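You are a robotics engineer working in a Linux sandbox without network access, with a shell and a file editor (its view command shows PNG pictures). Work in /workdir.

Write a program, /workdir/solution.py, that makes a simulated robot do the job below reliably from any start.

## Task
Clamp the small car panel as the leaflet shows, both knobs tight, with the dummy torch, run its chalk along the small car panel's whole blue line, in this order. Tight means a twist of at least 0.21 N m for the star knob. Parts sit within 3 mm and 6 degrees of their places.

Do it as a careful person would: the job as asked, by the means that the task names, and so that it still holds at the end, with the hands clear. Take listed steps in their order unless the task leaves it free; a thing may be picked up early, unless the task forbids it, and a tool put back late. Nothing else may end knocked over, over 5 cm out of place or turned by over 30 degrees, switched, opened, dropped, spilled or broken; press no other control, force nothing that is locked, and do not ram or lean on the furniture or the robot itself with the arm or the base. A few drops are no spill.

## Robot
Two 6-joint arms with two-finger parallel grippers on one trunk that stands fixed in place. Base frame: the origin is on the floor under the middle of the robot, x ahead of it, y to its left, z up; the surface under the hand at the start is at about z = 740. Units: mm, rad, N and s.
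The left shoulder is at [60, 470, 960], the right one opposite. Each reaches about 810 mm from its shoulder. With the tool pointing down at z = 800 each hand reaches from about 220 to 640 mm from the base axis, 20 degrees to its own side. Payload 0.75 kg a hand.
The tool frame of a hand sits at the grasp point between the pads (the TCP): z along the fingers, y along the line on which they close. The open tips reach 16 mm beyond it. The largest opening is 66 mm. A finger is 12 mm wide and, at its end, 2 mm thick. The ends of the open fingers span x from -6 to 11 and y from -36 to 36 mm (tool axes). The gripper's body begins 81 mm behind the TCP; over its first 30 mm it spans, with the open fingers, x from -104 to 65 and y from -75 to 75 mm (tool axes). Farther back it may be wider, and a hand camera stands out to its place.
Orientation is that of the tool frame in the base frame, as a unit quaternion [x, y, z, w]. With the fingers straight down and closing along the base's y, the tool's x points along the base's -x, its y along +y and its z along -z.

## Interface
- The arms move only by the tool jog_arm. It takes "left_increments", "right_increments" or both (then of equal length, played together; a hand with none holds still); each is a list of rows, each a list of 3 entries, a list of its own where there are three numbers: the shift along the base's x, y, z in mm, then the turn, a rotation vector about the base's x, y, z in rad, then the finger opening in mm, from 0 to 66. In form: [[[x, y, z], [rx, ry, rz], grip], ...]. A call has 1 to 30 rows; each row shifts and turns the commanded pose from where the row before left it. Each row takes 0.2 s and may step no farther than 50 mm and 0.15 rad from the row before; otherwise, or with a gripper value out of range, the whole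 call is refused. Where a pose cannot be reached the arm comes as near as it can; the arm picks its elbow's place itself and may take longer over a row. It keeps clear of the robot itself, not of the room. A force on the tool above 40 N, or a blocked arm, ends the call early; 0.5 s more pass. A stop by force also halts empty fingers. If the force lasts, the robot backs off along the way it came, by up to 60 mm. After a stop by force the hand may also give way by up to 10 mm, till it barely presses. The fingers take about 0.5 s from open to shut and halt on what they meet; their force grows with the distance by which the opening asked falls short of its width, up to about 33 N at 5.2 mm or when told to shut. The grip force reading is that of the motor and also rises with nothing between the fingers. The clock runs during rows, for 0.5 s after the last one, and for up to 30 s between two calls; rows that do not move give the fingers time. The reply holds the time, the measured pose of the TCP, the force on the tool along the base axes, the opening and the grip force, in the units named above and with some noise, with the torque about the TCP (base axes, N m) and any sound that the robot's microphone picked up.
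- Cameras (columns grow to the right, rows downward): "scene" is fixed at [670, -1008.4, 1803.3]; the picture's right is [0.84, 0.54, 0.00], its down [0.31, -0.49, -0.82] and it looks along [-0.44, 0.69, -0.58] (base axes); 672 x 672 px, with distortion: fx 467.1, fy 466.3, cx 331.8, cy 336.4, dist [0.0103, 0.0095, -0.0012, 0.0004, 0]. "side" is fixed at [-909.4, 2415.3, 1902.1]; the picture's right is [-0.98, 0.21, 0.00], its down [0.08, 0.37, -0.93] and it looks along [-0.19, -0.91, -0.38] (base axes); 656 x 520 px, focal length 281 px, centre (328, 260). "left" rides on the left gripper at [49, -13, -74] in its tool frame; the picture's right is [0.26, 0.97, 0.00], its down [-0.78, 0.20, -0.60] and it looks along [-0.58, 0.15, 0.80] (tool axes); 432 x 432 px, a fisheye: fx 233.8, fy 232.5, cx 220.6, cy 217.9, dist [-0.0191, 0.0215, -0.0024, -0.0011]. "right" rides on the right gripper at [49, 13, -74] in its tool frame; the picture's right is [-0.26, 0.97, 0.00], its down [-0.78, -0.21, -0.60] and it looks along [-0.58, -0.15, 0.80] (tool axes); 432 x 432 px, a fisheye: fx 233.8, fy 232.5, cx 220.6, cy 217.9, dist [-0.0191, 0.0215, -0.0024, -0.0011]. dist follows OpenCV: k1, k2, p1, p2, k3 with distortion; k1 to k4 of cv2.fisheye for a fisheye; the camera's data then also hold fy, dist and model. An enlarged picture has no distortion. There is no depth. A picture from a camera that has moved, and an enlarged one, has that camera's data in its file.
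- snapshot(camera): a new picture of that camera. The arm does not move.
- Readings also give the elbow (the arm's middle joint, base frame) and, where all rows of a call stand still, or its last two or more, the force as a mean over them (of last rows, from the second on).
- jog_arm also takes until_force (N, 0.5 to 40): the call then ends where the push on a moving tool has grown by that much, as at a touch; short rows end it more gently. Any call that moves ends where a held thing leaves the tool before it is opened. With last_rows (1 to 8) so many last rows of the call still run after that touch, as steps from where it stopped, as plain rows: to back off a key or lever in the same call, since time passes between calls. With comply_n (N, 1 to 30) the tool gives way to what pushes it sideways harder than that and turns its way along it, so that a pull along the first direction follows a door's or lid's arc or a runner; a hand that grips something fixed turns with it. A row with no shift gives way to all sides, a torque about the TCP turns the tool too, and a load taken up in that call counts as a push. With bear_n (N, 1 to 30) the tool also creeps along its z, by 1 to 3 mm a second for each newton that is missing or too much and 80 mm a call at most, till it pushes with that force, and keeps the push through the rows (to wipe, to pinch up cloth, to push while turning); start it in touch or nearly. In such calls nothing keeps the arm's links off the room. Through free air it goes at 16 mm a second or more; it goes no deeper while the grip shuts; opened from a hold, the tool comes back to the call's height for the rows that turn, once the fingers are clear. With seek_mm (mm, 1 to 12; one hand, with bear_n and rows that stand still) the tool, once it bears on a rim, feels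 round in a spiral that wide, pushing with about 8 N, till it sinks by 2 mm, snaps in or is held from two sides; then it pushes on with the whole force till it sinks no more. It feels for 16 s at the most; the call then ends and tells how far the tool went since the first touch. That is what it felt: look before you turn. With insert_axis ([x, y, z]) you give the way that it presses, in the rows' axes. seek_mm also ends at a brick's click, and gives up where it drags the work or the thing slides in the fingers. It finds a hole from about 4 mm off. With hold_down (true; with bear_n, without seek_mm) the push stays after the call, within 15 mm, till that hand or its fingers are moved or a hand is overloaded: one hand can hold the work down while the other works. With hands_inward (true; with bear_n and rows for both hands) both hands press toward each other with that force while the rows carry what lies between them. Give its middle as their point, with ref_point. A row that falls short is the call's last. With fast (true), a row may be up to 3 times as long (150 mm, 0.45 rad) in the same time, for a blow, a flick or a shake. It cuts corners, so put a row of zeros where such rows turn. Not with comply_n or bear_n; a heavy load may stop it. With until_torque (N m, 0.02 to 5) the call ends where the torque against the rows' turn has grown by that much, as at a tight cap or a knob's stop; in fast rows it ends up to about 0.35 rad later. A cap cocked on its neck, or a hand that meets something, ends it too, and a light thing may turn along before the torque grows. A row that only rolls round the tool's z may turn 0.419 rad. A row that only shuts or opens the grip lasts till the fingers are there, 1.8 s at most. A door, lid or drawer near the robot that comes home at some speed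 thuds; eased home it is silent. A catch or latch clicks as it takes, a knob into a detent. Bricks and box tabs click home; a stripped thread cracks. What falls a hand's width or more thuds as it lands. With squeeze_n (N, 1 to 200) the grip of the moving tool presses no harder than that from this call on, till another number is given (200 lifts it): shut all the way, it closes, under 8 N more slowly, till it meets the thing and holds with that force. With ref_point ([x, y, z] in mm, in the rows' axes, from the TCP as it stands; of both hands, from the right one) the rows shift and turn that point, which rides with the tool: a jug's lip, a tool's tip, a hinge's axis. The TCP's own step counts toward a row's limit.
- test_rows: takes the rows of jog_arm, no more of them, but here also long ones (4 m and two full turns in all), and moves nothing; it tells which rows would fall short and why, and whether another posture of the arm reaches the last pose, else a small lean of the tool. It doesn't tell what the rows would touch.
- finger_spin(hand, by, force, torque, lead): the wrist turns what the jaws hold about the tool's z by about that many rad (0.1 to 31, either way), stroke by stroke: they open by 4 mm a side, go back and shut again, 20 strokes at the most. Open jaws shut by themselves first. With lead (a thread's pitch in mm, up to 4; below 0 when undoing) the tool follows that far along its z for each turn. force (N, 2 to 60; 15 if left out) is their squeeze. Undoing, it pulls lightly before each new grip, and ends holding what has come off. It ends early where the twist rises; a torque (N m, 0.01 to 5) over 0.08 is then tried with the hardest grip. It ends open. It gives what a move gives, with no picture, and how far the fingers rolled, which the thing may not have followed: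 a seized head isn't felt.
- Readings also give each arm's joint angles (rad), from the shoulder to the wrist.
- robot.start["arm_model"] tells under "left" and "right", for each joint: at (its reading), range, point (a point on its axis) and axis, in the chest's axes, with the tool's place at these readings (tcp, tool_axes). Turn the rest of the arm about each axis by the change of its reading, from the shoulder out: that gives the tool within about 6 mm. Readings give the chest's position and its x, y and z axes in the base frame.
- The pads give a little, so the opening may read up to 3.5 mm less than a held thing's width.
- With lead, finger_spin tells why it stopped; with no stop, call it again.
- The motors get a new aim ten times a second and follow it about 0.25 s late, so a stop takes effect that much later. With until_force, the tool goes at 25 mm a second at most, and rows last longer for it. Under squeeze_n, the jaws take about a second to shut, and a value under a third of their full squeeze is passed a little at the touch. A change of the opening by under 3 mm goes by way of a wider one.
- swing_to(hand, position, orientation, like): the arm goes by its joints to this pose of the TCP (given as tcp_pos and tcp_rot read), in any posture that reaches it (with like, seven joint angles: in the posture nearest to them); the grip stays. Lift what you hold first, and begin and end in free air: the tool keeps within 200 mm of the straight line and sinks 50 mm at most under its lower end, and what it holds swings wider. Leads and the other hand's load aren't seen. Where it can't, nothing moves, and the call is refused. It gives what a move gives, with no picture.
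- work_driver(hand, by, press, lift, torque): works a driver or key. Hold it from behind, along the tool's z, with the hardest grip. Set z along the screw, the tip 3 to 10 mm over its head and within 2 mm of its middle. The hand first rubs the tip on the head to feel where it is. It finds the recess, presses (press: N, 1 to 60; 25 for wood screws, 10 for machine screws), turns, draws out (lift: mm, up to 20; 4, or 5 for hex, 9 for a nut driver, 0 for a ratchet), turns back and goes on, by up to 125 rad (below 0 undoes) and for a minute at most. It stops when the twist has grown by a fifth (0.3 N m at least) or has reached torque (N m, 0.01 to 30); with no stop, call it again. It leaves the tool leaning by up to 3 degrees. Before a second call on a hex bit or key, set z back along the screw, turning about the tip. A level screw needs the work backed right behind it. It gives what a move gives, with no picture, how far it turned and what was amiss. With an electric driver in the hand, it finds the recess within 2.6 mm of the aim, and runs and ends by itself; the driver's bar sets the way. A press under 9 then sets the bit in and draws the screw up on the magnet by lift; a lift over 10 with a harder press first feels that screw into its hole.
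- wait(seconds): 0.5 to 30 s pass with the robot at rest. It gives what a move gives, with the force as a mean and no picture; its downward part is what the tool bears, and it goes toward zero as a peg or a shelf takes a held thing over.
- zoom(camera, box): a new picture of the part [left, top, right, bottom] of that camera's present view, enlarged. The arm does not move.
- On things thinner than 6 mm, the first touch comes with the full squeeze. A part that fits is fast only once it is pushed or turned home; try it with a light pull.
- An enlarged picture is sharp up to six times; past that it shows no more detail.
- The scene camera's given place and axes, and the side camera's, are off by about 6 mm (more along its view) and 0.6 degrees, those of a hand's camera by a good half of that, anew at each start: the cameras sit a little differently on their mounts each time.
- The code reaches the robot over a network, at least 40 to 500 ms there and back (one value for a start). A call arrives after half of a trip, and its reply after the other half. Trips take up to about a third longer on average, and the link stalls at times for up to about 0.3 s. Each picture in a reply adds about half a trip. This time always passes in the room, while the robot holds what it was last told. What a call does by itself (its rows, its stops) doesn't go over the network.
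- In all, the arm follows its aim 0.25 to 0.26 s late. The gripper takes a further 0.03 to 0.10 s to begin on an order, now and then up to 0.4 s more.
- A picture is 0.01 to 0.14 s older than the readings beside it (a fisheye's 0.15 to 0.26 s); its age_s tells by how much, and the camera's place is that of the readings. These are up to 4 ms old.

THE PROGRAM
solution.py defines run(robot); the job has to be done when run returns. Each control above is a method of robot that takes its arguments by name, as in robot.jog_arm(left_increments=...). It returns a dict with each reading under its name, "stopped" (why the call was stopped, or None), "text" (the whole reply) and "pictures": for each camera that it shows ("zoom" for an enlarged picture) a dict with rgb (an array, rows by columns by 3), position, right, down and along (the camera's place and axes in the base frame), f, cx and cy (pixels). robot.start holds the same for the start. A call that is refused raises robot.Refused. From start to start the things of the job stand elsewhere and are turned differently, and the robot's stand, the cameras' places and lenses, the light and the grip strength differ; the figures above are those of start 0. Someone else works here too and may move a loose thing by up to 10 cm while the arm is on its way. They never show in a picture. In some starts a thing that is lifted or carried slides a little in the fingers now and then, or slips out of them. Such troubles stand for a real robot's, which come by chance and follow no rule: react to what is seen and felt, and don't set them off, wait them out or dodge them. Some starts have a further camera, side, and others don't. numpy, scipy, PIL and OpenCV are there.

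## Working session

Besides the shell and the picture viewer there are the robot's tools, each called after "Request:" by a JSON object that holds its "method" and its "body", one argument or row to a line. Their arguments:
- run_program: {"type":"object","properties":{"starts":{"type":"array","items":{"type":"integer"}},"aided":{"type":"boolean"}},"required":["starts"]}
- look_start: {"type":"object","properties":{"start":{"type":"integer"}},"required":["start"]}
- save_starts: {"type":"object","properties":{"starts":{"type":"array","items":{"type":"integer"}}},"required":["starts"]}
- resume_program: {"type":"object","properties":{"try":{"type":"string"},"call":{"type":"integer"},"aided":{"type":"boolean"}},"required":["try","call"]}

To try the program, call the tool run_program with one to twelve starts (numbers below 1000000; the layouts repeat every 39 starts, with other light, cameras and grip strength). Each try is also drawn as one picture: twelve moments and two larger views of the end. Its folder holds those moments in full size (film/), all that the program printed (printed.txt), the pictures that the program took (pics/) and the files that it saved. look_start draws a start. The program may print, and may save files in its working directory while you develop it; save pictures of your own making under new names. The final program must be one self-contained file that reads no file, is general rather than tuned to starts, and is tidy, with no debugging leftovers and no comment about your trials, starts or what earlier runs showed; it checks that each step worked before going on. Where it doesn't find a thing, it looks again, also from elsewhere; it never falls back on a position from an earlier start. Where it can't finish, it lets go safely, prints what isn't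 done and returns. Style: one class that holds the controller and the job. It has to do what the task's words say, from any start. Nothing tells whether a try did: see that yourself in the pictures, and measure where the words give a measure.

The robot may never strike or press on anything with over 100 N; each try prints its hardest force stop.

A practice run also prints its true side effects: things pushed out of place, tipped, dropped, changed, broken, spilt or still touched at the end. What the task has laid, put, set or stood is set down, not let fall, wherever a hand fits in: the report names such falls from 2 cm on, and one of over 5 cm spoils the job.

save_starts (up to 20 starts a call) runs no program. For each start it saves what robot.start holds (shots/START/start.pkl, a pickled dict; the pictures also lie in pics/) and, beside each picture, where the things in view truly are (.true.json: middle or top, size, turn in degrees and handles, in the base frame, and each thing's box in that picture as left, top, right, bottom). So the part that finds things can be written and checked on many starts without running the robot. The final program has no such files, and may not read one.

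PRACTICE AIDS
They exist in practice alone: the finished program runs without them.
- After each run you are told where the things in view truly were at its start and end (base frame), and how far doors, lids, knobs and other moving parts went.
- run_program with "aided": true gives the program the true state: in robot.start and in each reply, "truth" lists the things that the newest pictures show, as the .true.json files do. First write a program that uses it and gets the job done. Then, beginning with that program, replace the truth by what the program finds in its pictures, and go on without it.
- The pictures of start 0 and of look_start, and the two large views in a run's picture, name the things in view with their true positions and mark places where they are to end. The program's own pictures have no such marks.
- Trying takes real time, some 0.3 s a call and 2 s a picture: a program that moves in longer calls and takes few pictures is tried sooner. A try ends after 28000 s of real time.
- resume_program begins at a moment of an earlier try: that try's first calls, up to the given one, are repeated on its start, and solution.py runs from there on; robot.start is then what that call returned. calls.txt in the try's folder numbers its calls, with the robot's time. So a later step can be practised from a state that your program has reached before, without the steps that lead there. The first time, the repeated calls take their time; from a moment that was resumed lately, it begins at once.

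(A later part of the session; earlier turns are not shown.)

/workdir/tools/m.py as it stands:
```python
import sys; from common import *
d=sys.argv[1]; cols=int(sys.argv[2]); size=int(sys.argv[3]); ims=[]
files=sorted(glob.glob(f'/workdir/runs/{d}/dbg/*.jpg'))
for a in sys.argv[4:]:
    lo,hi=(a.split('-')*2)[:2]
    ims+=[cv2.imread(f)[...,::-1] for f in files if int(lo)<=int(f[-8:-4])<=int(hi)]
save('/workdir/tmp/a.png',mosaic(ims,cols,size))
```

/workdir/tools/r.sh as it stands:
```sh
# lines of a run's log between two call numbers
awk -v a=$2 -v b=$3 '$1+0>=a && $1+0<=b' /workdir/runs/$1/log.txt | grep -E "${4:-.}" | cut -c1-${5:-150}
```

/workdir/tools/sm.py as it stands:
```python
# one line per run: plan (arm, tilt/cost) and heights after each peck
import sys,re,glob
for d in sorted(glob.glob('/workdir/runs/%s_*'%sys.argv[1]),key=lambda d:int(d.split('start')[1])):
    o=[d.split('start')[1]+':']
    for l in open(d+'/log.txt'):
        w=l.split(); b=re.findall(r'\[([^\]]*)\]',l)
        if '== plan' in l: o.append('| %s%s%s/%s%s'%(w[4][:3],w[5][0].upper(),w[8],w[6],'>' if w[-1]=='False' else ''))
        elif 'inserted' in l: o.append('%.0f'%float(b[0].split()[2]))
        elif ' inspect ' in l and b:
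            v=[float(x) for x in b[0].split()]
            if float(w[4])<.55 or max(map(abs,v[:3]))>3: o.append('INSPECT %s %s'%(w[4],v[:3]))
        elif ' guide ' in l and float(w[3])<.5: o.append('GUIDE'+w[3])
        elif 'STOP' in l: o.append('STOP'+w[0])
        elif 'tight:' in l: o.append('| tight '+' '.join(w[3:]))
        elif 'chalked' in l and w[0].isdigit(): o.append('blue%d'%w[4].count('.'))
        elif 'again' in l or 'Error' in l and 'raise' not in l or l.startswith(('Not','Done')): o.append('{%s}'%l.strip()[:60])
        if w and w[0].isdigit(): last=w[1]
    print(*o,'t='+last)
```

Request:
{"method": "run_program", "body": {
  "starts": [57,88,46,47,43,59,39,26,27,28]
}}

```text
start 57: the program ran to its end; ended at 1696 s after 1268 calls; force stops 0; side effects: none; picture: runs/045_start57/film.png
truly, at the start (base frame, mm): trim jig middle [524.0, -9.0, 777.0], turned 19.0 degrees; jig rail middle [431.0, 373.0, 756.0], turned -85.0 degrees; locating pin middle [322.0, 83.0, 758.0], turned -94.0 degrees; jig rail middle [437.0, 299.0, 756.0], turned -85.0 degrees; locating pin middle [299.0, -81.0, 758.0], turned -38.0 degrees; small car panel middle [584.0, 315.0, 771.0], turned -85.0 degrees; jig strap middle [353.0, -465.0, 746.0], turned -90.0 degrees; jig strap middle [475.0, -457.0, 746.0], turned 69.0 degrees; thrust collar middle [498.0, -200.0, 749.0], turned 97.0 degrees; thrust collar middle [309.0, -348.0, 744.0], turned 39.0 degrees; star knob middle [443.0, -269.0, 756.0], turned 27.0 degrees; star knob middle [664.0, -227.0, 751.0], turned -98.0 degrees; dummy torch middle [567.0, -316.0, 810.0], turned -91.0 degrees; blue clamp tray middle [484.0, -274.0, 772.0], turned -91.0 degrees; black plug middle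 [543.0, -595.0, 749.0], turned -90.0 degrees; blue panel tray middle [484.0, 307.0, 749.0], turned -85.0 degrees
truly, at the end (base frame, mm): trim jig middle [524.0, -9.0, 777.0], turned 19.0 degrees; jig rail middle [620.0, 24.0, 766.0], turned 19.0 degrees; locating pin middle [625.0, 11.0, 773.0], turned 31.0 degrees; jig rail middle [428.0, -43.0, 766.0], turned 19.0 degrees; locating pin middle [432.0, -56.0, 773.0], turned -122.0 degrees; small car panel middle [529.0, -22.0, 801.0], turned -161.0 degrees; jig strap middle [606.0, 68.0, 783.0], turned 19.0 degrees; jig strap middle [412.0, 0.0, 783.0], turned 19.0 degrees; thrust collar middle [606.0, 69.0, 793.0], turned -52.0 degrees; thrust collar middle [412.0, 2.0, 793.0], turned -138.0 degrees; star knob middle [412.0, 2.0, 808.0], turned -36.0 degrees; star knob middle [605.0, 69.0, 808.0], turned -147.0 degrees; dummy torch middle [569.0, -315.0, 810.0], turned -97.0 degrees; black hose middle [408.0, -645.0, 744.0]; blue panel tray middle [484.0, 307.0, 749.0], turned -85.0 degrees; blue clamp tray middle [484.0, -274.0, 772.0], turned -91.0 degrees

start 88: the program ran to its end; ended at 1589 s after 1112 calls; force stops 0; side effects: none; picture: runs/045_start88/film.png
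truly, at the start (base frame, mm): trim jig middle [440.0, 45.0, 777.0], turned -88.0 degrees; jig rail middle [439.0, 446.0, 756.0], turned -93.0 degrees; locating pin middle [316.0, 376.0, 758.0], turned 28.0 degrees; jig rail middle [435.0, 372.0, 756.0], turned -93.0 degrees; small car panel middle [583.0, 368.0, 771.0], turned -93.0 degrees; jig strap middle [377.0, -407.0, 746.0], turned -60.0 degrees; jig strap middle [601.0, -364.0, 746.0], turned 80.0 degrees; thrust collar middle [487.0, -369.0, 744.0], turned 147.0 degrees; thrust collar middle [293.0, -115.0, 744.0], turned 3.0 degrees; star knob middle [645.0, -220.0, 751.0], turned -46.0 degrees; star knob middle [623.0, -96.0, 751.0], turned -36.0 degrees; dummy torch middle [554.0, -275.0, 810.0], turned -90.0 degrees; blue clamp tray middle [470.0, -235.0, 772.0], turned -90.0 degrees; blue panel tray middle [483.0, 374.0, 749.0], turned -93.0 degrees; black hose middle [408.0, -595.0, 744.0]
truly, at the end (base frame, mm): trim jig middle [440.0, 45.0, 777.0], turned -88.0 degrees; jig rail middle [443.0, -57.0, 766.0], turned -88.0 degrees; locating pin middle [429.0, -58.0, 773.0], turned 136.0 degrees; jig rail middle [435.0, 147.0, 766.0], turned -88.0 degrees; locating pin middle [421.0, 146.0, 773.0], turned 4.0 degrees; small car panel middle [425.0, 44.0, 801.0], turned -87.0 degrees; jig strap middle [488.0, -56.0, 783.0], turned -87.0 degrees; jig strap middle [482.0, 148.0, 783.0], turned -87.0 degrees; thrust collar middle [490.0, -55.0, 793.0], turned 89.0 degrees; thrust collar middle [483.0, 148.0, 793.0], turned 71.0 degrees; star knob middle [490.0, -56.0, 808.0], turned -49.0 degrees; star knob middle [483.0, 148.0, 808.0], turned -110.0 degrees; dummy torch middle [556.0, -276.0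, 810.0], turned -89.0 degrees; black hose middle [408.0, -595.0, 744.0]; blue panel tray middle [483.0, 374.0, 749.0], turned -93.0 degrees; black plug middle [543.0, -545.0, 749.0], turned -90.0 degrees

start 46: the program ran to its end; ended at 1823 s after 1248 calls; force stops 0; side effects: none; picture: runs/045_start46/film.png
truly, at the start (base frame, mm): trim jig middle [505.0, 45.0, 777.0], turned -90.0 degrees; jig rail middle [437.0, 435.0, 756.0], turned -90.0 degrees; locating pin middle [302.0, 188.0, 758.0], turned -10.0 degrees; jig rail middle [437.0, 360.0, 756.0], turned -90.0 degrees; small car panel middle [585.0, 365.0, 771.0], turned -90.0 degrees; jig strap middle [400.0, -280.0, 751.0], turned 125.0 degrees; jig strap middle [310.0, -199.0, 746.0], turned 155.0 degrees; thrust collar middle [325.0, -46.0, 744.0], turned 108.0 degrees; thrust collar middle [343.0, -385.0, 744.0], turned 37.0 degrees; star knob middle [665.0, -66.0, 751.0], turned 128.0 degrees; star knob middle [649.0, -289.0, 751.0], turned 141.0 degrees; dummy torch middle [554.0, -275.0, 810.0], turned -90.0 degrees; blue clamp tray middle [470.0, -235.0, 772.0], turned -90.0 degrees
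truly, at the end (base frame, mm): trim jig middle [505.0, 45.0, 777.0], turned -90.0 degrees; jig rail middle [504.0, -56.0, 766.0], turned -90.0 degrees; locating pin middle [490.0, -56.0, 773.0], turned 34.0 degrees; jig rail middle [504.0, 148.0, 766.0], turned -90.0 degrees; locating pin middle [490.0, 147.0, 773.0], turned 157.0 degrees; small car panel middle [491.0, 45.0, 801.0], turned -90.0 degrees; jig strap middle [550.0, 148.0, 783.0], turned -89.0 degrees; jig strap middle [550.0, -56.0, 783.0], turned -90.0 degrees; thrust collar middle [551.0, 147.0, 793.0], turned 166.0 degrees; thrust collar middle [552.0, -56.0, 793.0], turned 99.0 degrees; star knob middle [552.0, -56.0, 808.0], turned 151.0 degrees; star knob middle [551.0, 148.0, 808.0], turned 47.0 degrees; dummy torch middle [556.0, -275.0, 810.0], turned -88.0 degrees; black hose middle [408.0, -595.0, 744.0]; blue panel tray middle [485.0, 365.0, 749.0], turned -90.0 degrees; black plug middle [543.0, -545.0, 749.0], turned -90.0 degrees

start 47: the program ran to its end; ended at 1751 s after 1250 calls; force stops 0; side effects: none; picture: runs/045_start47/film.png
truly, at the start (base frame, mm): trim jig middle [620.0, 81.0, 777.0], turned 88.0 degrees; jig rail middle [490.0, 490.0, 756.0], turned -87.0 degrees; locating pin middle [600.0, 261.0, 758.0], turned 145.0 degrees; jig rail middle [493.0, 415.0, 756.0], turned -87.0 degrees; locating pin middle [412.0, 343.0, 763.0], turned -99.0 degrees; small car panel middle [641.0, 427.0, 771.0], turned -87.0 degrees; jig strap middle [358.0, -240.0, 746.0], turned -172.0 degrees; jig strap middle [465.0, -195.0, 751.0], turned -90.0 degrees; thrust collar middle [480.0, -34.0, 744.0], turned 5.0 degrees; thrust collar middle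 [365.0, 8.0, 744.0], turned 137.0 degrees; star knob middle [636.0, -139.0, 756.0], turned 119.0 degrees; star knob middle [714.0, -260.0, 751.0], turned 50.0 degrees; dummy torch middle [610.0, -229.0, 810.0], turned -90.0 degrees; blue clamp tray middle [526.0, -190.0, 772.0], turned -90.0 degrees; blue panel tray middle [541.0, 422.0, 749.0], turned -87.0 degrees; black hose middle [458.0, -545.0, 744.0]
truly, at the end (base frame, mm): trim jig middle [620.0, 80.0, 777.0], turned 88.0 degrees; jig rail middle [624.0, 182.0, 766.0], turned 89.0 degrees; locating pin middle [632.0, -22.0, 773.0], turned 177.0 degrees; jig rail middle [619.0, -21.0, 766.0], turned 88.0 degrees; locating pin middle [638.0, 182.0, 773.0], turned -148.0 degrees; small car panel middle [635.0, 80.0, 801.0], turned -92.0 degrees; jig strap middle [571.0, -20.0, 783.0], turned 89.0 degrees; jig strap middle [578.0, 183.0, 783.0], turned 88.0 degrees; thrust collar middle [577.0, 184.0, 793.0], turned 49.0 degrees; thrust collar middle [570.0, -21.0, 793.0], turned 151.0 degrees; star knob middle [570.0, -20.0, 808.0], turned 136.0 degrees; star knob middle [576.0, 184.0, 808.0], turned 3.0 degrees; dummy torch middle [613.0, -229.0, 810.0], turned -89.0 degrees; black hose middle [458.0, -545.0, 744.0]; blue panel tray middle [541.0, 422.0, 749.0], turned -87.0 degrees; black plug middle [593.0, -495.0, 749.0], turned -90.0 degrees

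start 43: the program ran to its end; ended at 1868 s after 1162 calls; force stops 0; side effects: none; picture: runs/045_start43/film.png
truly, at the start (base frame, mm): trim jig middle [511.0, 52.0, 777.0], turned -91.0 degrees; jig rail middle [436.0, 460.0, 756.0], turned -99.0 degrees; locating pin middle [312.0, 374.0, 758.0], turned -170.0 degrees; jig rail middle [448.0, 365.0, 756.0], turned -89.0 degrees; locating pin middle [357.0, -76.0, 758.0], turned -52.0 degrees; small car panel middle [596.0, 372.0, 771.0], turned -89.0 degrees; jig strap middle [307.0, -324.0, 746.0], turned -10.0 degrees; jig strap middle [397.0, -185.0, 751.0], turned -117.0 degrees; thrust collar middle [312.0, -94.0, 744.0], turned -47.0 degrees; thrust collar middle [513.0, -196.0, 749.0], turned 40.0 degrees; star knob middle [520.0, -261.0, 756.0], turned 161.0 degrees; star knob middle [673.0, -86.0, 751.0], turned 116.0 degrees; dummy torch middle [565.0, -276.0, 810.0], turned -93.0 degrees; blue clamp tray middle [484.0, -231.0, 772.0], turned -93.0 degrees; black hose middle [408.0, -595.0, 744.0]
truly, at the end (base frame, mm): trim jig middle [511.0, 52.0, 777.0], turned -91.0 degrees; jig rail middle [509.0, -50.0, 766.0], turned -91.0 degrees; locating pin middle [498.0, 154.0, 773.0], turned 25.0 degrees; jig rail middle [512.0, 154.0, 766.0], turned -91.0 degrees; locating pin middle [496.0, -50.0, 773.0], turned -12.0 degrees; small car panel middle [497.0, 51.0, 801.0], turned -91.0 degrees; jig strap middle [559.0, 153.0, 783.0], turned -90.0 degrees; jig strap middle [555.0, -51.0, 783.0], turned -91.0 degrees; thrust collar middle [561.0, 153.0, 793.0], turned 15.0 degrees; thrust collar middle [557.0, -50.0, 793.0], turned 69.0 degrees; star knob middle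 [557.0, -51.0, 808.0], turned -159.0 degrees; star knob middle [560.0, 153.0, 808.0], turned 68.0 degrees; dummy torch middle [566.0, -277.0, 810.0], turned -98.0 degrees; black hose middle [408.0, -595.0, 744.0]; blue panel tray middle [496.0, 370.0, 749.0], turned -89.0 degrees; black plug middle [543.0, -545.0, 749.0], turned -90.0 degrees

start 59: the program ran to its end; ended at 1676 s after 1186 calls; force stops 0; side effects: none; picture: runs/045_start59/film.png
truly, at the start (base frame, mm): trim jig middle [465.0, -3.0, 777.0], turned -87.0 degrees; jig rail middle [393.0, 380.0, 756.0], turned -90.0 degrees; locating pin middle [354.0, 428.0, 763.0], turned 156.0 degrees; jig rail middle [393.0, 305.0, 756.0], turned -90.0 degrees; locating pin middle [340.0, 269.0, 763.0], turned 155.0 degrees; small car panel middle [541.0, 310.0, 771.0], turned -90.0 degrees; jig strap middle [293.0, -111.0, 746.0], turned -69.0 degrees; jig strap middle [420.0, -243.0, 751.0], turned -104.0 degrees; thrust collar middle [338.0, -441.0, 744.0], turned -47.0 degrees; thrust collar middle [585.0, -396.0, 744.0], turned 59.0 degrees; star knob middle [619.0, 75.0, 751.0], turned 39.0 degrees; star knob middle [314.0, -179.0, 752.0], turned 40.0 degrees; dummy torch middle [504.0, -325.0, 810.0], turned -90.0 degrees; blue clamp tray middle [420.0, -285.0, 772.0], turned -90.0 degrees; blue panel tray middle [441.0, 310.0, 749.0], turned -90.0 degrees
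truly, at the end (base frame, mm): trim jig middle [465.0, -3.0, 777.0], turned -87.0 degrees; jig rail middle [469.0, -105.0, 766.0], turned -87.0 degrees; locating pin middle [444.0, 98.0, 773.0], turned -30.0 degrees; jig rail middle [458.0, 99.0, 766.0], turned -87.0 degrees; locating pin middle [456.0, -106.0, 773.0], turned 61.0 degrees; small car panel middle [450.0, -4.0, 801.0], turned -86.0 degrees; jig strap middle [505.0, 101.0, 783.0], turned -88.0 degrees; jig strap middle [516.0, -103.0, 783.0], turned -85.0 degrees; thrust collar middle [506.0, 101.0, 793.0], turned -66.0 degrees; thrust collar middle [518.0, -103.0, 793.0], turned 24.0 degrees; star knob middle [506.0, 101.0, 808.0], turned -40.0 degrees; star knob middle [518.0, -103.0, 808.0], turned -69.0 degrees; dummy torch middle [504.0, -326.0, 810.0], turned -91.0 degrees; black hose middle [358.0, -645.0, 744.0]; blue panel tray middle [441.0, 310.0, 749.0], turned -90.0 degrees; black plug middle [493.0, -595.0, 749.0], turned -90.0 degrees

start 39: the program ran to its end; ended at 1857 s after 1133 calls; force stops 0; side effects: none; picture: runs/045_start39/film.png
truly, at the start (base frame, mm): trim jig middle [505.0, -5.0, 777.0], turned -94.0 degrees; jig rail middle [409.0, 392.0, 756.0], turned -90.0 degrees; locating pin middle [411.0, 262.0, 763.0], turned 70.0 degrees; jig rail middle [408.0, 317.0, 756.0], turned -90.0 degrees; locating pin middle [335.0, 198.0, 763.0], turned -71.0 degrees; small car panel middle [556.0, 322.0, 771.0], turned -90.0 degrees; jig strap middle [396.0, -266.0, 751.0], turned 17.0 degrees; jig strap middle [315.0, 37.0, 746.0], turned 146.0 degrees; thrust collar middle [313.0, -321.0, 744.0], turned 66.0 degrees; thrust collar middle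 [511.0, -417.0, 744.0], turned -10.0 degrees; star knob middle [519.0, -295.0, 756.0], turned -26.0 degrees; star knob middle [581.0, -388.0, 752.0], turned 77.0 degrees; dummy torch middle [581.0, -318.0, 810.0], turned -90.0 degrees; blue clamp tray middle [497.0, -278.0, 772.0], turned -90.0 degrees; blue panel tray middle [456.0, 322.0, 749.0], turned -90.0 degrees; black hose middle [408.0, -645.0, 744.0]
truly, at the end (base frame, mm): trim jig middle [505.0, -6.0, 777.0], turned -94.0 degrees; jig rail middle [497.0, -107.0, 766.0], turned -94.0 degrees; locating pin middle [484.0, -107.0, 773.0], turned -18.0 degrees; jig rail middle [511.0, 96.0, 766.0], turned -94.0 degrees; locating pin middle [497.0, 97.0, 773.0], turned -106.0 degrees; small car panel middle [490.0, -6.0, 801.0], turned -94.0 degrees; jig strap middle [544.0, -110.0, 783.0], turned -94.0 degrees; jig strap middle [557.0, 93.0, 783.0], turned -94.0 degrees; thrust collar middle [559.0, 93.0, 793.0], turned -28.0 degrees; star knob middle [558.0, 93.0, 808.0], turned -65.0 degrees; star knob middle [545.0, -110.0, 808.0], turned 1.0 degrees; dummy torch middle [583.0, -318.0, 810.0], turned -84.0 degrees; black hose middle [408.0, -645.0, 744.0]; blue panel tray middle [456.0, 322.0, 749.0], turned -90.0 degrees; black plug middle [543.0, -595.0, 749.0], turned -90.0 degrees; blue clamp tray middle [497.0, -277.0, 772.0], turned -90.0 degrees

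start 26: the program ran to its end; ended at 2005 s after 1307 calls; force stops 0; side effects: none; picture: runs/045_start26/film.png
truly, at the start (base frame, mm): trim jig middle [558.0, -2.0, 777.0], turned -91.0 degrees; jig rail middle [487.0, 385.0, 756.0], turned -90.0 degrees; locating pin middle [406.0, -16.0, 758.0], turned 76.0 degrees; jig rail middle [487.0, 310.0, 756.0], turned -90.0 degrees; locating pin middle [388.0, 252.0, 763.0], turned 42.0 degrees; small car panel middle [635.0, 315.0, 771.0], turned -90.0 degrees; jig strap middle [436.0, -314.0, 751.0], turned 164.0 degrees; jig strap middle [574.0, -253.0, 751.0], turned 57.0 degrees; thrust collar middle [634.0, -364.0, 749.0], turned 4.0 degrees; thrust collar middle [373.0, -75.0, 744.0], turned 72.0 degrees; star knob middle [358.0, 4.0, 751.0], turned 163.0 degrees; star knob middle [540.0, -423.0, 751.0], turned -129.0 degrees; dummy torch middle [601.0, -322.0, 810.0], turned -92.0 degrees; blue clamp tray middle [519.0, -279.0, 772.0], turned -92.0 degrees; blue panel tray middle [535.0, 315.0, 749.0], turned -90.0 degrees
truly, at the end (base frame, mm): trim jig middle [558.0, -2.0, 777.0], turned -91.0 degrees; jig rail middle [554.0, -104.0, 766.0], turned -91.0 degrees; locating pin middle [541.0, -104.0, 773.0], turned 100.0 degrees; jig rail middle [559.0, 100.0, 766.0], turned -91.0 degrees; locating pin middle [546.0, 100.0, 773.0], turned 1.0 degrees; small car panel middle [544.0, -2.0, 801.0], turned -91.0 degrees; jig strap middle [601.0, -105.0, 783.0], turned -91.0 degrees; jig strap middle [605.0, 100.0, 783.0], turned -92.0 degrees; thrust collar middle [603.0, -104.0, 793.0], turned -68.0 degrees; thrust collar middle [607.0, 99.0, 793.0], turned 158.0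 degrees; star knob middle [607.0, 99.0, 808.0], turned 121.0 degrees; star knob middle [603.0, -105.0, 808.0], turned -178.0 degrees; dummy torch middle [596.0, -317.0, 810.0], turned -98.0 degrees; black hose middle [458.0, -645.0, 744.0]; blue panel tray middle [535.0, 315.0, 749.0], turned -90.0 degrees; blue clamp tray middle [512.0, -273.0, 772.0], turned -93.0 degrees

start 27: the program ran to its end; ended at 1834 s after 1214 calls; force stops 0; side effects: none; picture: runs/045_start27/film.png
truly, at the start (base frame, mm): trim jig middle [505.0, 45.0, 777.0], turned -90.0 degrees; jig rail middle [437.0, 435.0, 756.0], turned -90.0 degrees; jig rail middle [437.0, 360.0, 756.0], turned -90.0 degrees; locating pin middle [508.0, 220.0, 758.0], turned 138.0 degrees; small car panel middle [585.0, 365.0, 771.0], turned -90.0 degrees; jig strap middle [366.0, -362.0, 746.0], turned -77.0 degrees; jig strap middle [293.0, -265.0, 746.0], turned -177.0 degrees; thrust collar middle [541.0, -179.0, 749.0], turned -86.0 degrees; thrust collar middle [319.0, -137.0, 744.0], turned -62.0 degrees; star knob middle [316.0, 31.0, 751.0], turned -5.0 degrees; star knob middle [423.0, -305.0, 756.0], turned -83.0 degrees; dummy torch middle [554.0, -275.0, 810.0], turned -90.0 degrees; blue clamp tray middle [470.0, -235.0, 772.0], turned -90.0 degrees; blue panel tray middle [485.0, 365.0, 749.0], turned -90.0 degrees
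truly, at the end (base frame, mm): trim jig middle [505.0, 45.0, 777.0], turned -90.0 degrees; jig rail middle [504.0, -57.0, 766.0], turned -90.0 degrees; locating pin middle [490.0, -58.0, 773.0], turned -102.0 degrees; jig rail middle [504.0, 147.0, 766.0], turned -90.0 degrees; locating pin middle [491.0, 147.0, 773.0], turned -145.0 degrees; small car panel middle [491.0, 44.0, 801.0], turned -90.0 degrees; jig strap middle [551.0, 146.0, 783.0], turned -90.0 degrees; jig strap middle [551.0, -57.0, 783.0], turned -90.0 degrees; thrust collar middle [552.0, -56.0, 793.0], turned -57.0 degrees; thrust collar middle [552.0, 146.0, 793.0], turned -22.0 degrees; star knob middle [552.0, 147.0, 808.0], turned -141.0 degrees; star knob middle [552.0, -57.0, 808.0], turned -143.0 degrees; dummy torch middle [555.0, -274.0, 810.0], turned -90.0 degrees; black hose middle [408.0, -595.0, 744.0]; blue panel tray middle [485.0, 365.0, 749.0], turned -90.0 degrees; black plug middle [543.0, -545.0, 749.0], turned -90.0 degrees

start 28: the program ran to its end; ended at 1959 s after 1273 calls; force stops 0; side effects: none; picture: runs/045_start28/film.png
truly, at the start (base frame, mm): trim jig middle [533.0, 98.0, 777.0], turned -88.0 degrees; jig rail middle [401.0, 497.0, 756.0], turned -105.0 degrees; locating pin middle [291.0, -13.0, 758.0], turned 146.0 degrees; jig rail middle [422.0, 412.0, 756.0], turned -87.0 degrees; locating pin middle [328.0, 368.0, 763.0], turned 144.0 degrees; small car panel middle [569.0, 425.0, 771.0], turned -87.0 degrees; jig strap middle [320.0, 221.0, 746.0], turned -59.0 degrees; jig strap middle [500.0, -151.0, 751.0], turned -23.0 degrees; thrust collar middle [308.0, -173.0, 744.0], turned 39.0 degrees; thrust collar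 middle [409.0, -145.0, 749.0], turned -164.0 degrees; star knob middle [363.0, 18.0, 751.0], turned -178.0 degrees; star knob middle [606.0, -136.0, 756.0], turned -88.0 degrees; dummy torch middle [571.0, -213.0, 810.0], turned -92.0 degrees; blue clamp tray middle [488.0, -171.0, 772.0], turned -92.0 degrees; blue panel tray middle [469.0, 419.0, 749.0], turned -87.0 degrees
truly, at the end (base frame, mm): trim jig middle [533.0, 98.0, 777.0], turned -88.0 degrees; jig rail middle [536.0, -4.0, 766.0], turned -88.0 degrees; locating pin middle [523.0, -5.0, 773.0], turned 170.0 degrees; jig rail middle [530.0, 200.0, 766.0], turned -88.0 degrees; locating pin middle [516.0, 199.0, 773.0], turned 58.0 degrees; small car panel middle [520.0, 96.0, 801.0], turned 92.0 degrees; jig strap middle [576.0, 201.0, 783.0], turned -88.0 degrees; jig strap middle [582.0, -2.0, 783.0], turned -88.0 degrees; thrust collar middle [577.0, 202.0, 793.0], turned 116.0 degrees; thrust collar middle [584.0, -3.0, 793.0], turned 84.0 degrees; star knob middle [577.0, 201.0, 808.0], turned 95.0 degrees; star knob middle [584.0, -2.0, 808.0], turned -65.0 degrees; dummy torch middle [573.0, -212.0, 810.0], turned -97.0 degrees; black hose middle [408.0, -545.0, 744.0]; blue panel tray middle [469.0, 419.0, 749.0], turned -87.0 degrees; black plug middle [543.0, -495.0, 749.0], turned -90.0 degrees
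```

```bash
cd /workdir; python3 tools/sm.py 045; sort -k2 -n tmp/mem.txt | tail -1
```

```text
26: | raiL14/3.9> | raiR27/0.1 59 52 2 | raiL23/0.5 GUIDE0.42 52 -0 | pinL14/3.9 14 1 | pinR14/3.7 19 14 2 | panL54/1.9 GUIDE0.0 10 1 | strR23/3.2> | strL36/0.7 29 -1 | strR36/0.9 28 16 1 | colR41/4.7 {the collar left the fingers; trying again} | colR14/3.0> | colL41/0.4 19 1 | colR32/1.1 {the fingers shut on more than the collar; trying again} | colR54/1.2 17 -1 | knoL32/0.2 GUIDE0.48 3 -1 | knoR32/0.2 8 2 -1 | tight right 0.48 thread -0.2 | tight left 0.36 thread -0.2 | chaR32/0.7 50 4 blue0 t=2005
27: | raiL9/3.1> | raiR27/0.1 58 58 59 52 0 | raiL9/0.1 50 1 | pinL18/5.9> | pinR9/3.4 20 20 14 1 | pinL0/1.9 15 2 | panL27/0.1 11 -1 | strR5/2.6> | strL18/0.0 29 -1 | strR27/1.8 {the strap is not where it was; trying again} | strR32/1.0 29 -0 | colR36/0.4 18 -0 | colL32/0.3 19 1 | knoR27/0.1 2 0 | knoL18/0.0 2 -1 | tight left 0.39 thread -0.4 | tight right 0.34 thread 0.0 | chaR32/0.7 50 0 blue0 t=1834
28: | raiL9/4.3> | raiR50/1.7 59 52 0 | raiL9/0.1 52 -0 | pinR27/6.6 15 0 | pinL0/1.9 14 -1 | panL23/0.1 10 0 | strR45/11.4 37 36 37 37 37 37 37 37 30 1 | strL18/0.0 STOP[482] {the strap left the fingers; trying again} | strL18/0.0 34 34 34 29 13 -3 | colR50/1.8 23 23 19 -0 | colL41/0.6 17 -0 | knoR45/0.9 GUIDE0.49 2 -0 | knoL18/0.0 2 -1 | tight left 0.47 thread -0.4 | tight right 0.37 thread 0.0 | chaR32/1.1 50 0 blue0 t=1958
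39: | raiL5/2.9> | raiR23/0.2 52 1 | raiL14/0.2 51 -0 | pinL18/4.7> | pinR0/2.2 14 -0 | pinL5/2.6 14 0 | panL41/0.4 10 -0 | strL18/1.0 30 -0 | strR27/0.1 29 17 18 18 17 1 | colR18/2.6> | colL27/0.1 17 -2 | colR27/0.1 17 0 | knoR18/2.5> | knoL23/0.0 2 -1 | knoR23/0.1 1 -0 | tight right 0.35 thread -0.4 | tight left 0.46 thread -0.4 | chaR32/0.6 49 2 blue0 t=1857
43: | raiL9/2.7> | raiR32/0.2 50 1 | raiL14/0.0 58 52 1 | pinR14/3.8 14 3 | pinL0/1.9 12 -1 | panL27/0.1 9 1 | strR5/2.6> | strL23/0.0 30 17 1 | strR36/0.8 28 16 -0 | colR41/0.5 18 1 | colL23/0.0 18 -0 | knoR50/3.7> | knoL18/0.0 9 2 1 | knoR32/0.2 GUIDE0.38 3 1 | tight right 0.34 thread 0.2 | tight left 0.37 thread -0.4 | chaR32/0.7 49 2 blue0 t=1868
46: | raiL9/2.7> | raiR27/0.1 52 0 | raiL14/0.1 51 -0 | pinL18/6.2> | pinR14/3.7 15 2 | pinL0/1.9 13 -1 | panL27/0.1 9 -0 | strR9/3.2> | strR36/0.7 29 -0 | strR9/2.6> | strL23/0.0 30 -1 | colR36/0.7 23 18 0 | colL14/0.3 18 -2 | knoR45/11.0 GUIDE0.37 3 -1 | knoR36/2.7> | knoL18/0.0 GUIDE0.48 2 -1 | tight left 0.46 thread -0.4 | tight right 0.42 thread 0.0 | chaR32/0.7 49 0 blue0 t=1823
47: | raiL14/7.4> | raiR54/4.8 GUIDE0.47 56 52 -1 | raiL-27/1.9 57 51 -1 | pinL23/15.8> | pinR54/13.3 12 2 | pinL27/6.4 13 1 | panL41/22.3 GUIDE0.05 10 5 | strR41/4.5 35 30 -0 | strR18/2.7> | strL32/0.2 GUIDE0.44 30 -1 | colR41/2.3 22 20 -0 | colL32/0.2 17 -1 | knoR54/3.4> | knoL18/0.0 3 -0 | knoR41/0.5 2 -1 | tight right 0.36 thread 0.0 | tight left 0.4 thread -0.4 | chaR26/2.4 50 -0 blue2 blue0 t=1750
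57: | raiL-23/5.7> | raiL54/2.2 50 -1 | raiL27/0.8 52 1 | pinL54/15.3 19 14 2 | pinR0/2.1 20 20 14 1 | panL18/4.8> | panR36/0.3 9 0 | strR5/4.0> | strL45/1.3 30 16 0 | strR27/1.0 30 2 | colR18/3.3> | colL50/0.8 23 18 1 | colR27/0.1 {the collar is not where it was; trying again} | colR23/0.2 18 1 | knoR27/3.1> | knoL41/0.4 2 -1 | knoR18/0.0 GUIDE0.43 7 2 -1 | tight left 0.39 thread -0.4 | tight left 0.37 thread 0.2 | chaR32/0.7 49 1 blue0 t=1696
59: | raiL9/2.6> STOP[78] {the rail left the fingers; trying again} | raiL9/2.6> | raiR18/0.0 51 7 5 3 | raiL14/0.1 49 0 | pinL18/4.4> | pinR0/1.9 14 0 | pinL0/1.9 19 17 18 15 -2 | panL32/0.1 10 -1 | strR14/2.5> | strL23/0.0 29 -1 | strR18/0.0 30 0 | colR18/2.5> | colL23/0.0 18 -1 | colR18/0.0 18 1 | knoL32/2.7 3 -1 | knoR18/0.0 2 -0 | tight right 0.37 thread -0.4 | tight left 0.38 thread -0.4 | chaR32/0.5 48 1 blue0 t=1676
88: | raiL9/2.6> | raiR27/0.1 52 0 | raiL9/0.1 52 -0 | pinL18/4.6> | pinR0/2.1 13 -1 | pinL0/1.9 15 0 | panL18/0.0 10 -1 | strR5/5.1> | strL14/0.2 {the strap is not where it was; trying again} | strR14/1.2 30 1 | strL18/0.0 30 -1 | colL27/0.1 22 19 -0 | colR23/0.1 GUIDE0.48 17 0 | knoR36/4.8> | knoL18/0.0 2 -1 | knoR50/1.0 3 0 | tight right 0.35 thread -0.0 | tight left 0.36 thread -0.8 | chaR32/0.6 49 3 blue0 t=1589
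06:42:06 3510 4.26
```

```bash
cd /workdir && cat > tools/ends.py <<'EOF'
# the last enlarged picture of each try of a run
import sys,glob,cv2,numpy as np
ims=[]
for d in sorted(glob.glob('/workdir/runs/%s_*'%sys.argv[1]),key=lambda d:int(d.split('start')[1])):
    f=sorted(glob.glob(d+'/pics/*zoom*.png'),key=lambda f:int(f.split('/')[-1].split('_')[0]))
    im=cv2.resize(cv2.imread(f[-1]),(400,400),interpolation=cv2.INTER_AREA); cv2.putText(im,d.split('start')[1]+' '+f[-1].split('/')[-1],(5,22),0,.6,(0,0,255),2); ims.append(im)
ims+=[0*ims[0]]*(-len(ims)%4)
cv2.imwrite('/workdir/tmp/a.png',np.vstack([np.hstack(ims[i:i+4]) for i in range(0,len(ims),4)]))
EOF
python3 tools/ends.py 045; grep -nE "== plan strap|inserted strap|guide|STOP|again" runs/045_start28/log.txt | sed -n 6,28p | cut -c1-150; grep -nE "collar|again|gripped" runs/045_start26/log.txt | sed -n '/plan collar/,$p' | head -42 | cut -c1-130
```

```text
276:339 514 == plan strap right 11.4 tilt 45 [0.0, 0.0, 0.0] [ 505.9 -149.4  743.5] 0 [586.5   1.  777.6] True
293:362 552 guide 0.66 24 [-0.2 -2.1 -0.4] jig 0.84 [ 0.2 -0.4  0.1]
303:371 563 inserted strap [-0.8  1.4 36.6] [ 0.1 -0.4  0.3] entry 35.8
314:380 572 inserted strap [-0.8 -0.5 36.4] [-0.9  0.2  0.1] entry 35.8
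327:391 584 inserted strap [-0.9  0.1 36.6] [ 1.4 -0.8  0.5] entry 35.8
337:400 594 inserted strap [-0.5 -2.9 36.9] [-0.8 -0.4  0.2] entry 35.8
348:409 603 inserted strap [ 1.4 -1.3 36.9] [-0.8 -0.6  0.2] entry 35.8
359:418 613 inserted strap [-1.9 -0.4 36.8] [0.1 0.8 0.5] entry 35.8
369:426 622 inserted strap [-2.3  1.  36.8] [0.  0.7 0.4] entry 35.8
378:433 630 inserted strap [ 0.6  0.5 36.7] [-0.6  0.4  0.3] entry 35.8
395:448 646 inserted strap [-0.   2.  29.8] [-0.5  0.5  0.2] entry 35.8
406:457 655 inserted strap [-0.3  2.3  0.9] [-0.1  0.6  0.3] entry 35.8
408:460 659 == plan strap left 0.0 tilt 18 [-0.0, 0.0, 0.0] [322.8 223.4 739.6] 0 [578.4 204.8 777.6] True
425:   [482] STOP jog_arm stopped in row 11 (left hand): the held thing left the tool; the commanded pose is now the measured one
427:the strap left the fingers; trying again
433:488 709 == plan strap left 0.0 tilt 18 [-0.0, 0.0, 0.0] [321.6 219.8 739.7] 0 [578.4 204.8 777.6] True
448:508 741 guide 0.71 48 [1.3 3.5 0.2] jig 0.73 [-1.3 -1.3  0.1]
458:517 751 inserted strap [ 0.1  2.5 34.2] [ 1.  -0.3 -0.1] entry 35.8
468:526 761 inserted strap [-1.7  0.9 34.1] [ 0.6 -0.  -0. ] entry 35.8
479:536 771 inserted strap [ 0.4  2.  34.1] [ 0.  -0.1 -0.2] entry 35.8
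491:547 782 inserted strap [-0.3 -2.1 29.2] [ 0.1 -0.1 -0.2] entry 35.8
500:554 791 inserted strap [-0.5 -1.8 13.4] [ 0.3 -0.1 -0.2] entry 35.8
511:563 800 inserted strap [-0.3 -2.6 -2.6] [-0.  -0.1 -0. ] entry 35.8
385:460 688 == plan collar right 4.7 tilt 41 [0.0, -0.0, -0.0] [ 632.5 -365.2  739.6] 0 [ 597.5 -105.8  789.7] True
387:464 700 locate collar 0.72 [-1.1  4.7  9.1  0.6 -0.9 -0. ]
391:471 708 locate collar 0.68 [-0.7 -1.1  1.1 -0.6  0.6 -0. ]
397:476 715 gripped 0.1 [11.5 -7.3 -6.1]
398:the collar left the fingers; trying again
400:479 721 search collar ([627.0, -357.0], 0, 0.8) ([627.0, -357.0], 0, 0.8) ([635.0, -92.0], 0, 0.47)
401:479 721 == plan collar right 3.0 tilt 14 [0.0, 0.0, 0.0] [367.9 -75.  737.1] 0 [390. -70. 740.] False
403:483 735 locate collar 0.74 [ 1.8  0.2  2.2 -0.7 -0.6 -0.1]
407:490 743 locate collar 0.78 [-0.5 -0.5  1.5 -0.9  0.8 -0. ]
411:493 748 gripped 19.6 [ 0.1  0.5 -0.4]
412:495 750 held collar 0.71 [-0.4 -0.4  0.3  0.5 -1.6 -0.1] w 19.6 1
414:497 752 held collar 0.66 [-0.3 -0.3  0.1  0.5 -1.4 -0.1] w 19.6 6
422:506 764 == plan collar left 0.4 tilt 41 [-0.0, 0.0, 0.0] [391.7 -68.2 740. ] 0 [601.4  98.1 789.7] True
425:512 777 locate collar 0.74 [-0.7  0.2  0.2 -0.2 -0.4 -0. ]
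427:517 782 locate collar 0.76 [-0.  -0.7 -0.2 -0.5 -0.2 -0. ]
433:522 789 gripped 19.2 [-0.5 -0.  -0.6]
434:524 791 held collar 0.82 [-2.1  0.5  2.9 -0.7 -1.7  0.6] w 19.2 5
436:527 798 held collar 0.77 [-2.2  0.6  3.2 -1.  -2.   0.9] w 19.2 3
449:539 812 held collar 0.74 [-1.8  0.4  2.4 -0.5 -1.8  0.5] w 19.2 2
450:539 812 inserted collar [ 1.  -1.3 18.8] [ 0.4  1.4 -0.1] entry 23.8
459:547 820 held collar 0.66 [ 0.   0.  -0.9 -1.  -0.4  0.8] w 19.2 0
460:547 820 inserted collar [0.2 0.6 1.1] [1.3 1.  0.3] entry 23.8
461:551 824 inspect collar 0.74 [-0.7  0.6  0.  -0.  -0.1 -0. ]
462:551 824 == plan collar right 1.1 tilt 32 [-0.0, 0.0, 0.0] [ 627.3 -356.7  744.8] 0 [ 597.5 -105.8  789.7] True
465:557 837 locate collar 0.74 [-0.7  0.9  4.3  1.6  2.8  0.1]
467:562 842 locate collar 0.72 [-0.4  0.1  0.7 -0.3  0.2 -0. ]
473:the fingers shut on more than the collar; trying again
474:569 857 == plan collar right 1.2 tilt 54 [-0.0, 0.0, 0.0] [ 626.2 -355.7  749.8] 0 [ 597.5 -105.8  789.7] True
476:573 862 locate collar 0.72 [-1.5 -0.7 -0.  -0.1  0.  -0. ]
479:579 869 locate collar 0.64 [-0.2 -0.5  0.4 -0.  -0.1 -0. ]
487:586 877 gripped 19.2 [ 6.6 -1.1 -1. ]
488:588 879 held collar 0.68 [-1.4 -0.6  1.6 -1.3  0.4  1.9] w 19.2 0
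490:592 889 held collar 0.73 [-1.3 -0.8  2.1 -1.7  0.7  2.3] w 19.2 7
506:607 906 held collar 0.69 [-1.3 -0.7  2.2 -1.8  0.6  2.4] w 19.2 7
507:607 906 inserted collar [ 0.6  1.6 16.8] [ 0.6 -0.1 -0.3] entry 23.8
515:614 912 held collar 0.65 [-1.  -0.9  1.6 -1.3  0.5  1.8] w 19.2 5
516:614 912 inserted collar [ 1.4  2.  -1.3] [ 0.7 -1.1 -0.1] entry 23.8
517:618 916 inspect collar 0.69 [ 0.7  2.   1.6 -0.4 -1.   0. ]
518:619 919 MARK collar real 1588 cpu 99
531:636 946 gripped 32.2 [ 0.9  0.1 -0. ]
568:678 1000 gripped 32.2 [ 0.2  0.3 -0.9]
790:1170 1850 gripped 24.0 [-1.7  0.6 -1.2]
```

View /workdir/tmp/a.png

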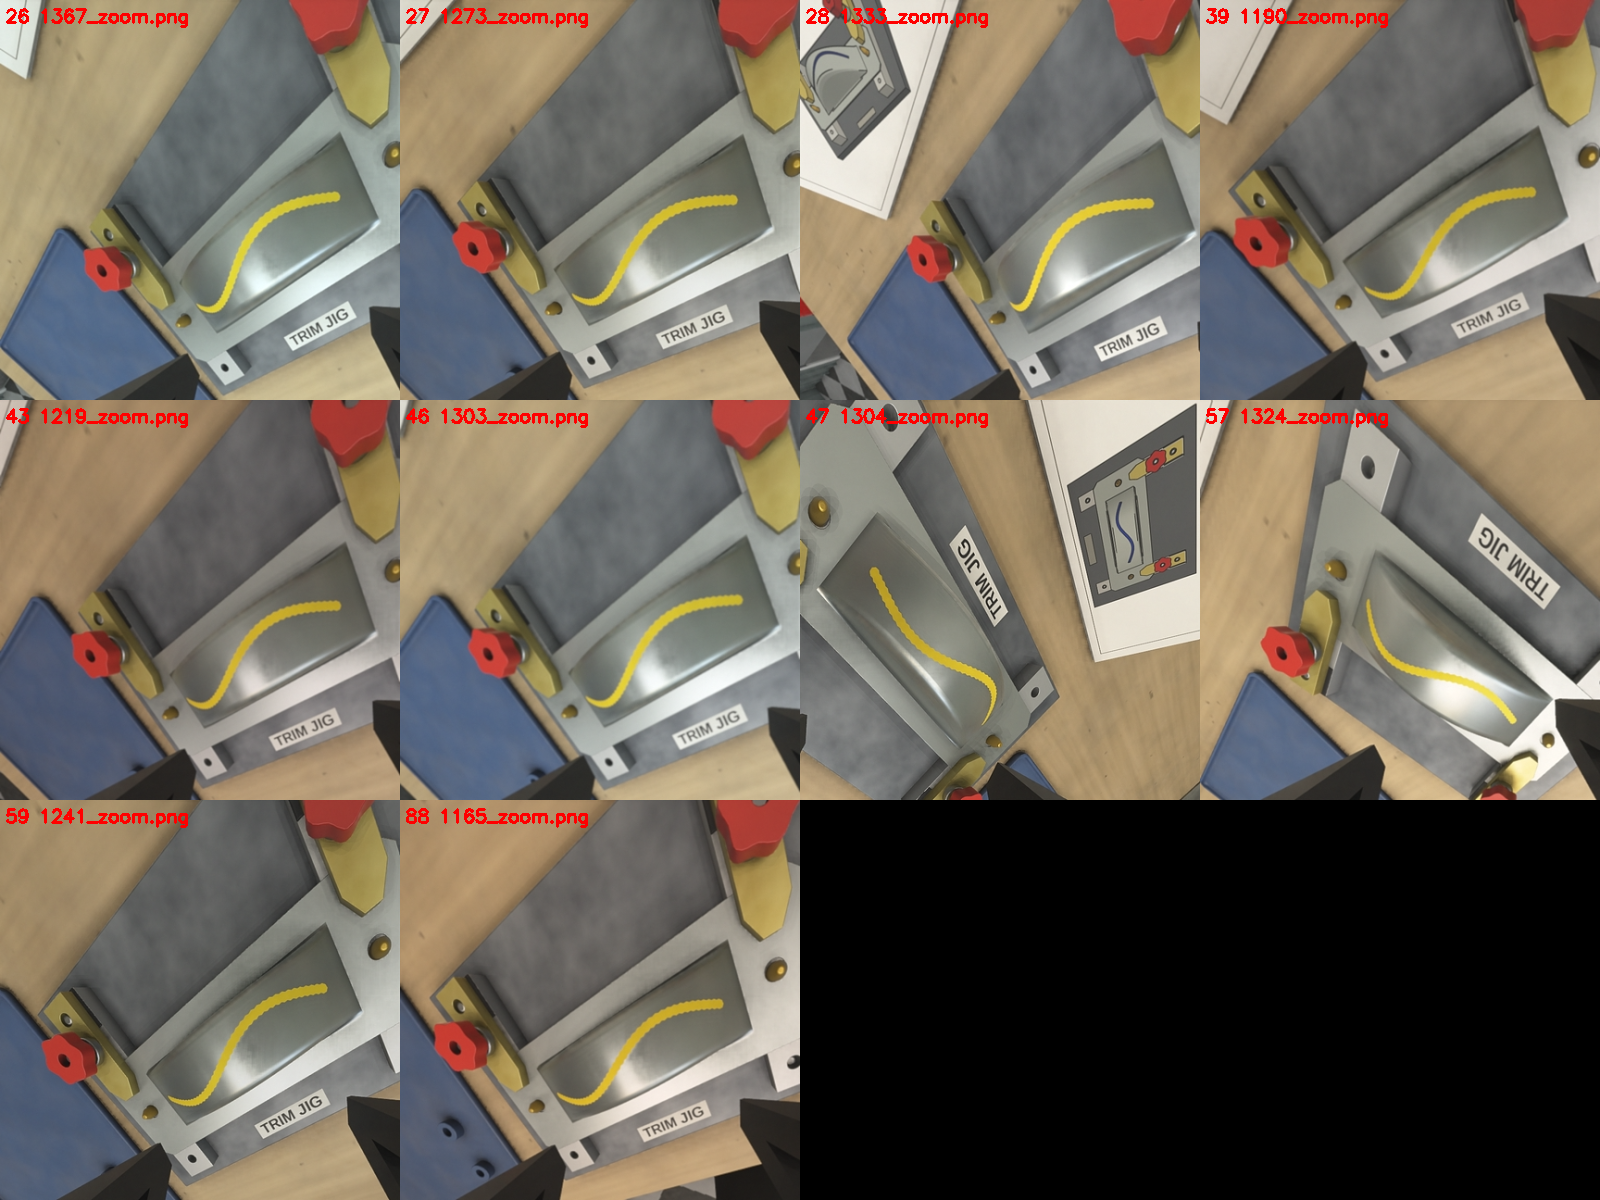

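```bash
cd /workdir && python3 tools/m.py 045_start28 3 560 361-371 507-517; sh tools/r.sh 045_start28 355 371 'held' 100; sh tools/r.sh 045_start28 500 566 'held|inspect' 100; sh tools/r.sh 045_start28 457 460 'held|inspect' 100
```

```text
359 545 held strap 0.76 [-0.4 -0.3  0.4 -0.  -1.1 -0. ] w 23.2 0
362 552 held strap 0.77 [ 0.2 -0.1 -0.4 -0.1 -0.6 -0.1] w 23.2 2
371 563 held strap 0.79 [-0.  -0.2  0.4 -0.1 -1.4 -0.1] w 23.2 4
505 736 held strap 0.68 [-0.1 -0.1  0.   0.  -0.1  0. ] w 23.5 0
508 741 held strap 0.68 [ 0.6 -0.   2.8  0.  -1.2  0.1] w 23.5 0
517 751 held strap 0.79 [ 0.6 -0.1  2.9  0.  -1.4  0.1] w 23.5 2
526 761 held strap 0.78 [ 0.6 -0.1  2.9  0.  -1.5  0.1] w 23.5 1
536 771 held strap 0.8 [ 0.6 -0.1  2.8  0.  -1.4  0.1] w 23.5 2
547 782 held strap 0.8 [ 0.6 -0.1  2.9  0.  -1.4  0.1] w 23.5 0
554 791 held strap 0.75 [ 0.6  0.   3.2  0.  -1.4  0.1] w 23.5 1
563 800 held strap 0.78 [ 0.8 -0.2  2.6 -0.  -1.5 -0.1] w 23.5 1
566 804 inspect strap 0.81 [-0.8  0.3 -1.3 -0.6  0.4 -0.3]
457 655 held strap 0.63 [-0.2 -0.2  0.2 -0.1 -4.  -0.1] w 23.2 1
460 659 inspect strap 0.74 [-1.3  0.3  0.1 -0.1 -0.5  0.4]
```

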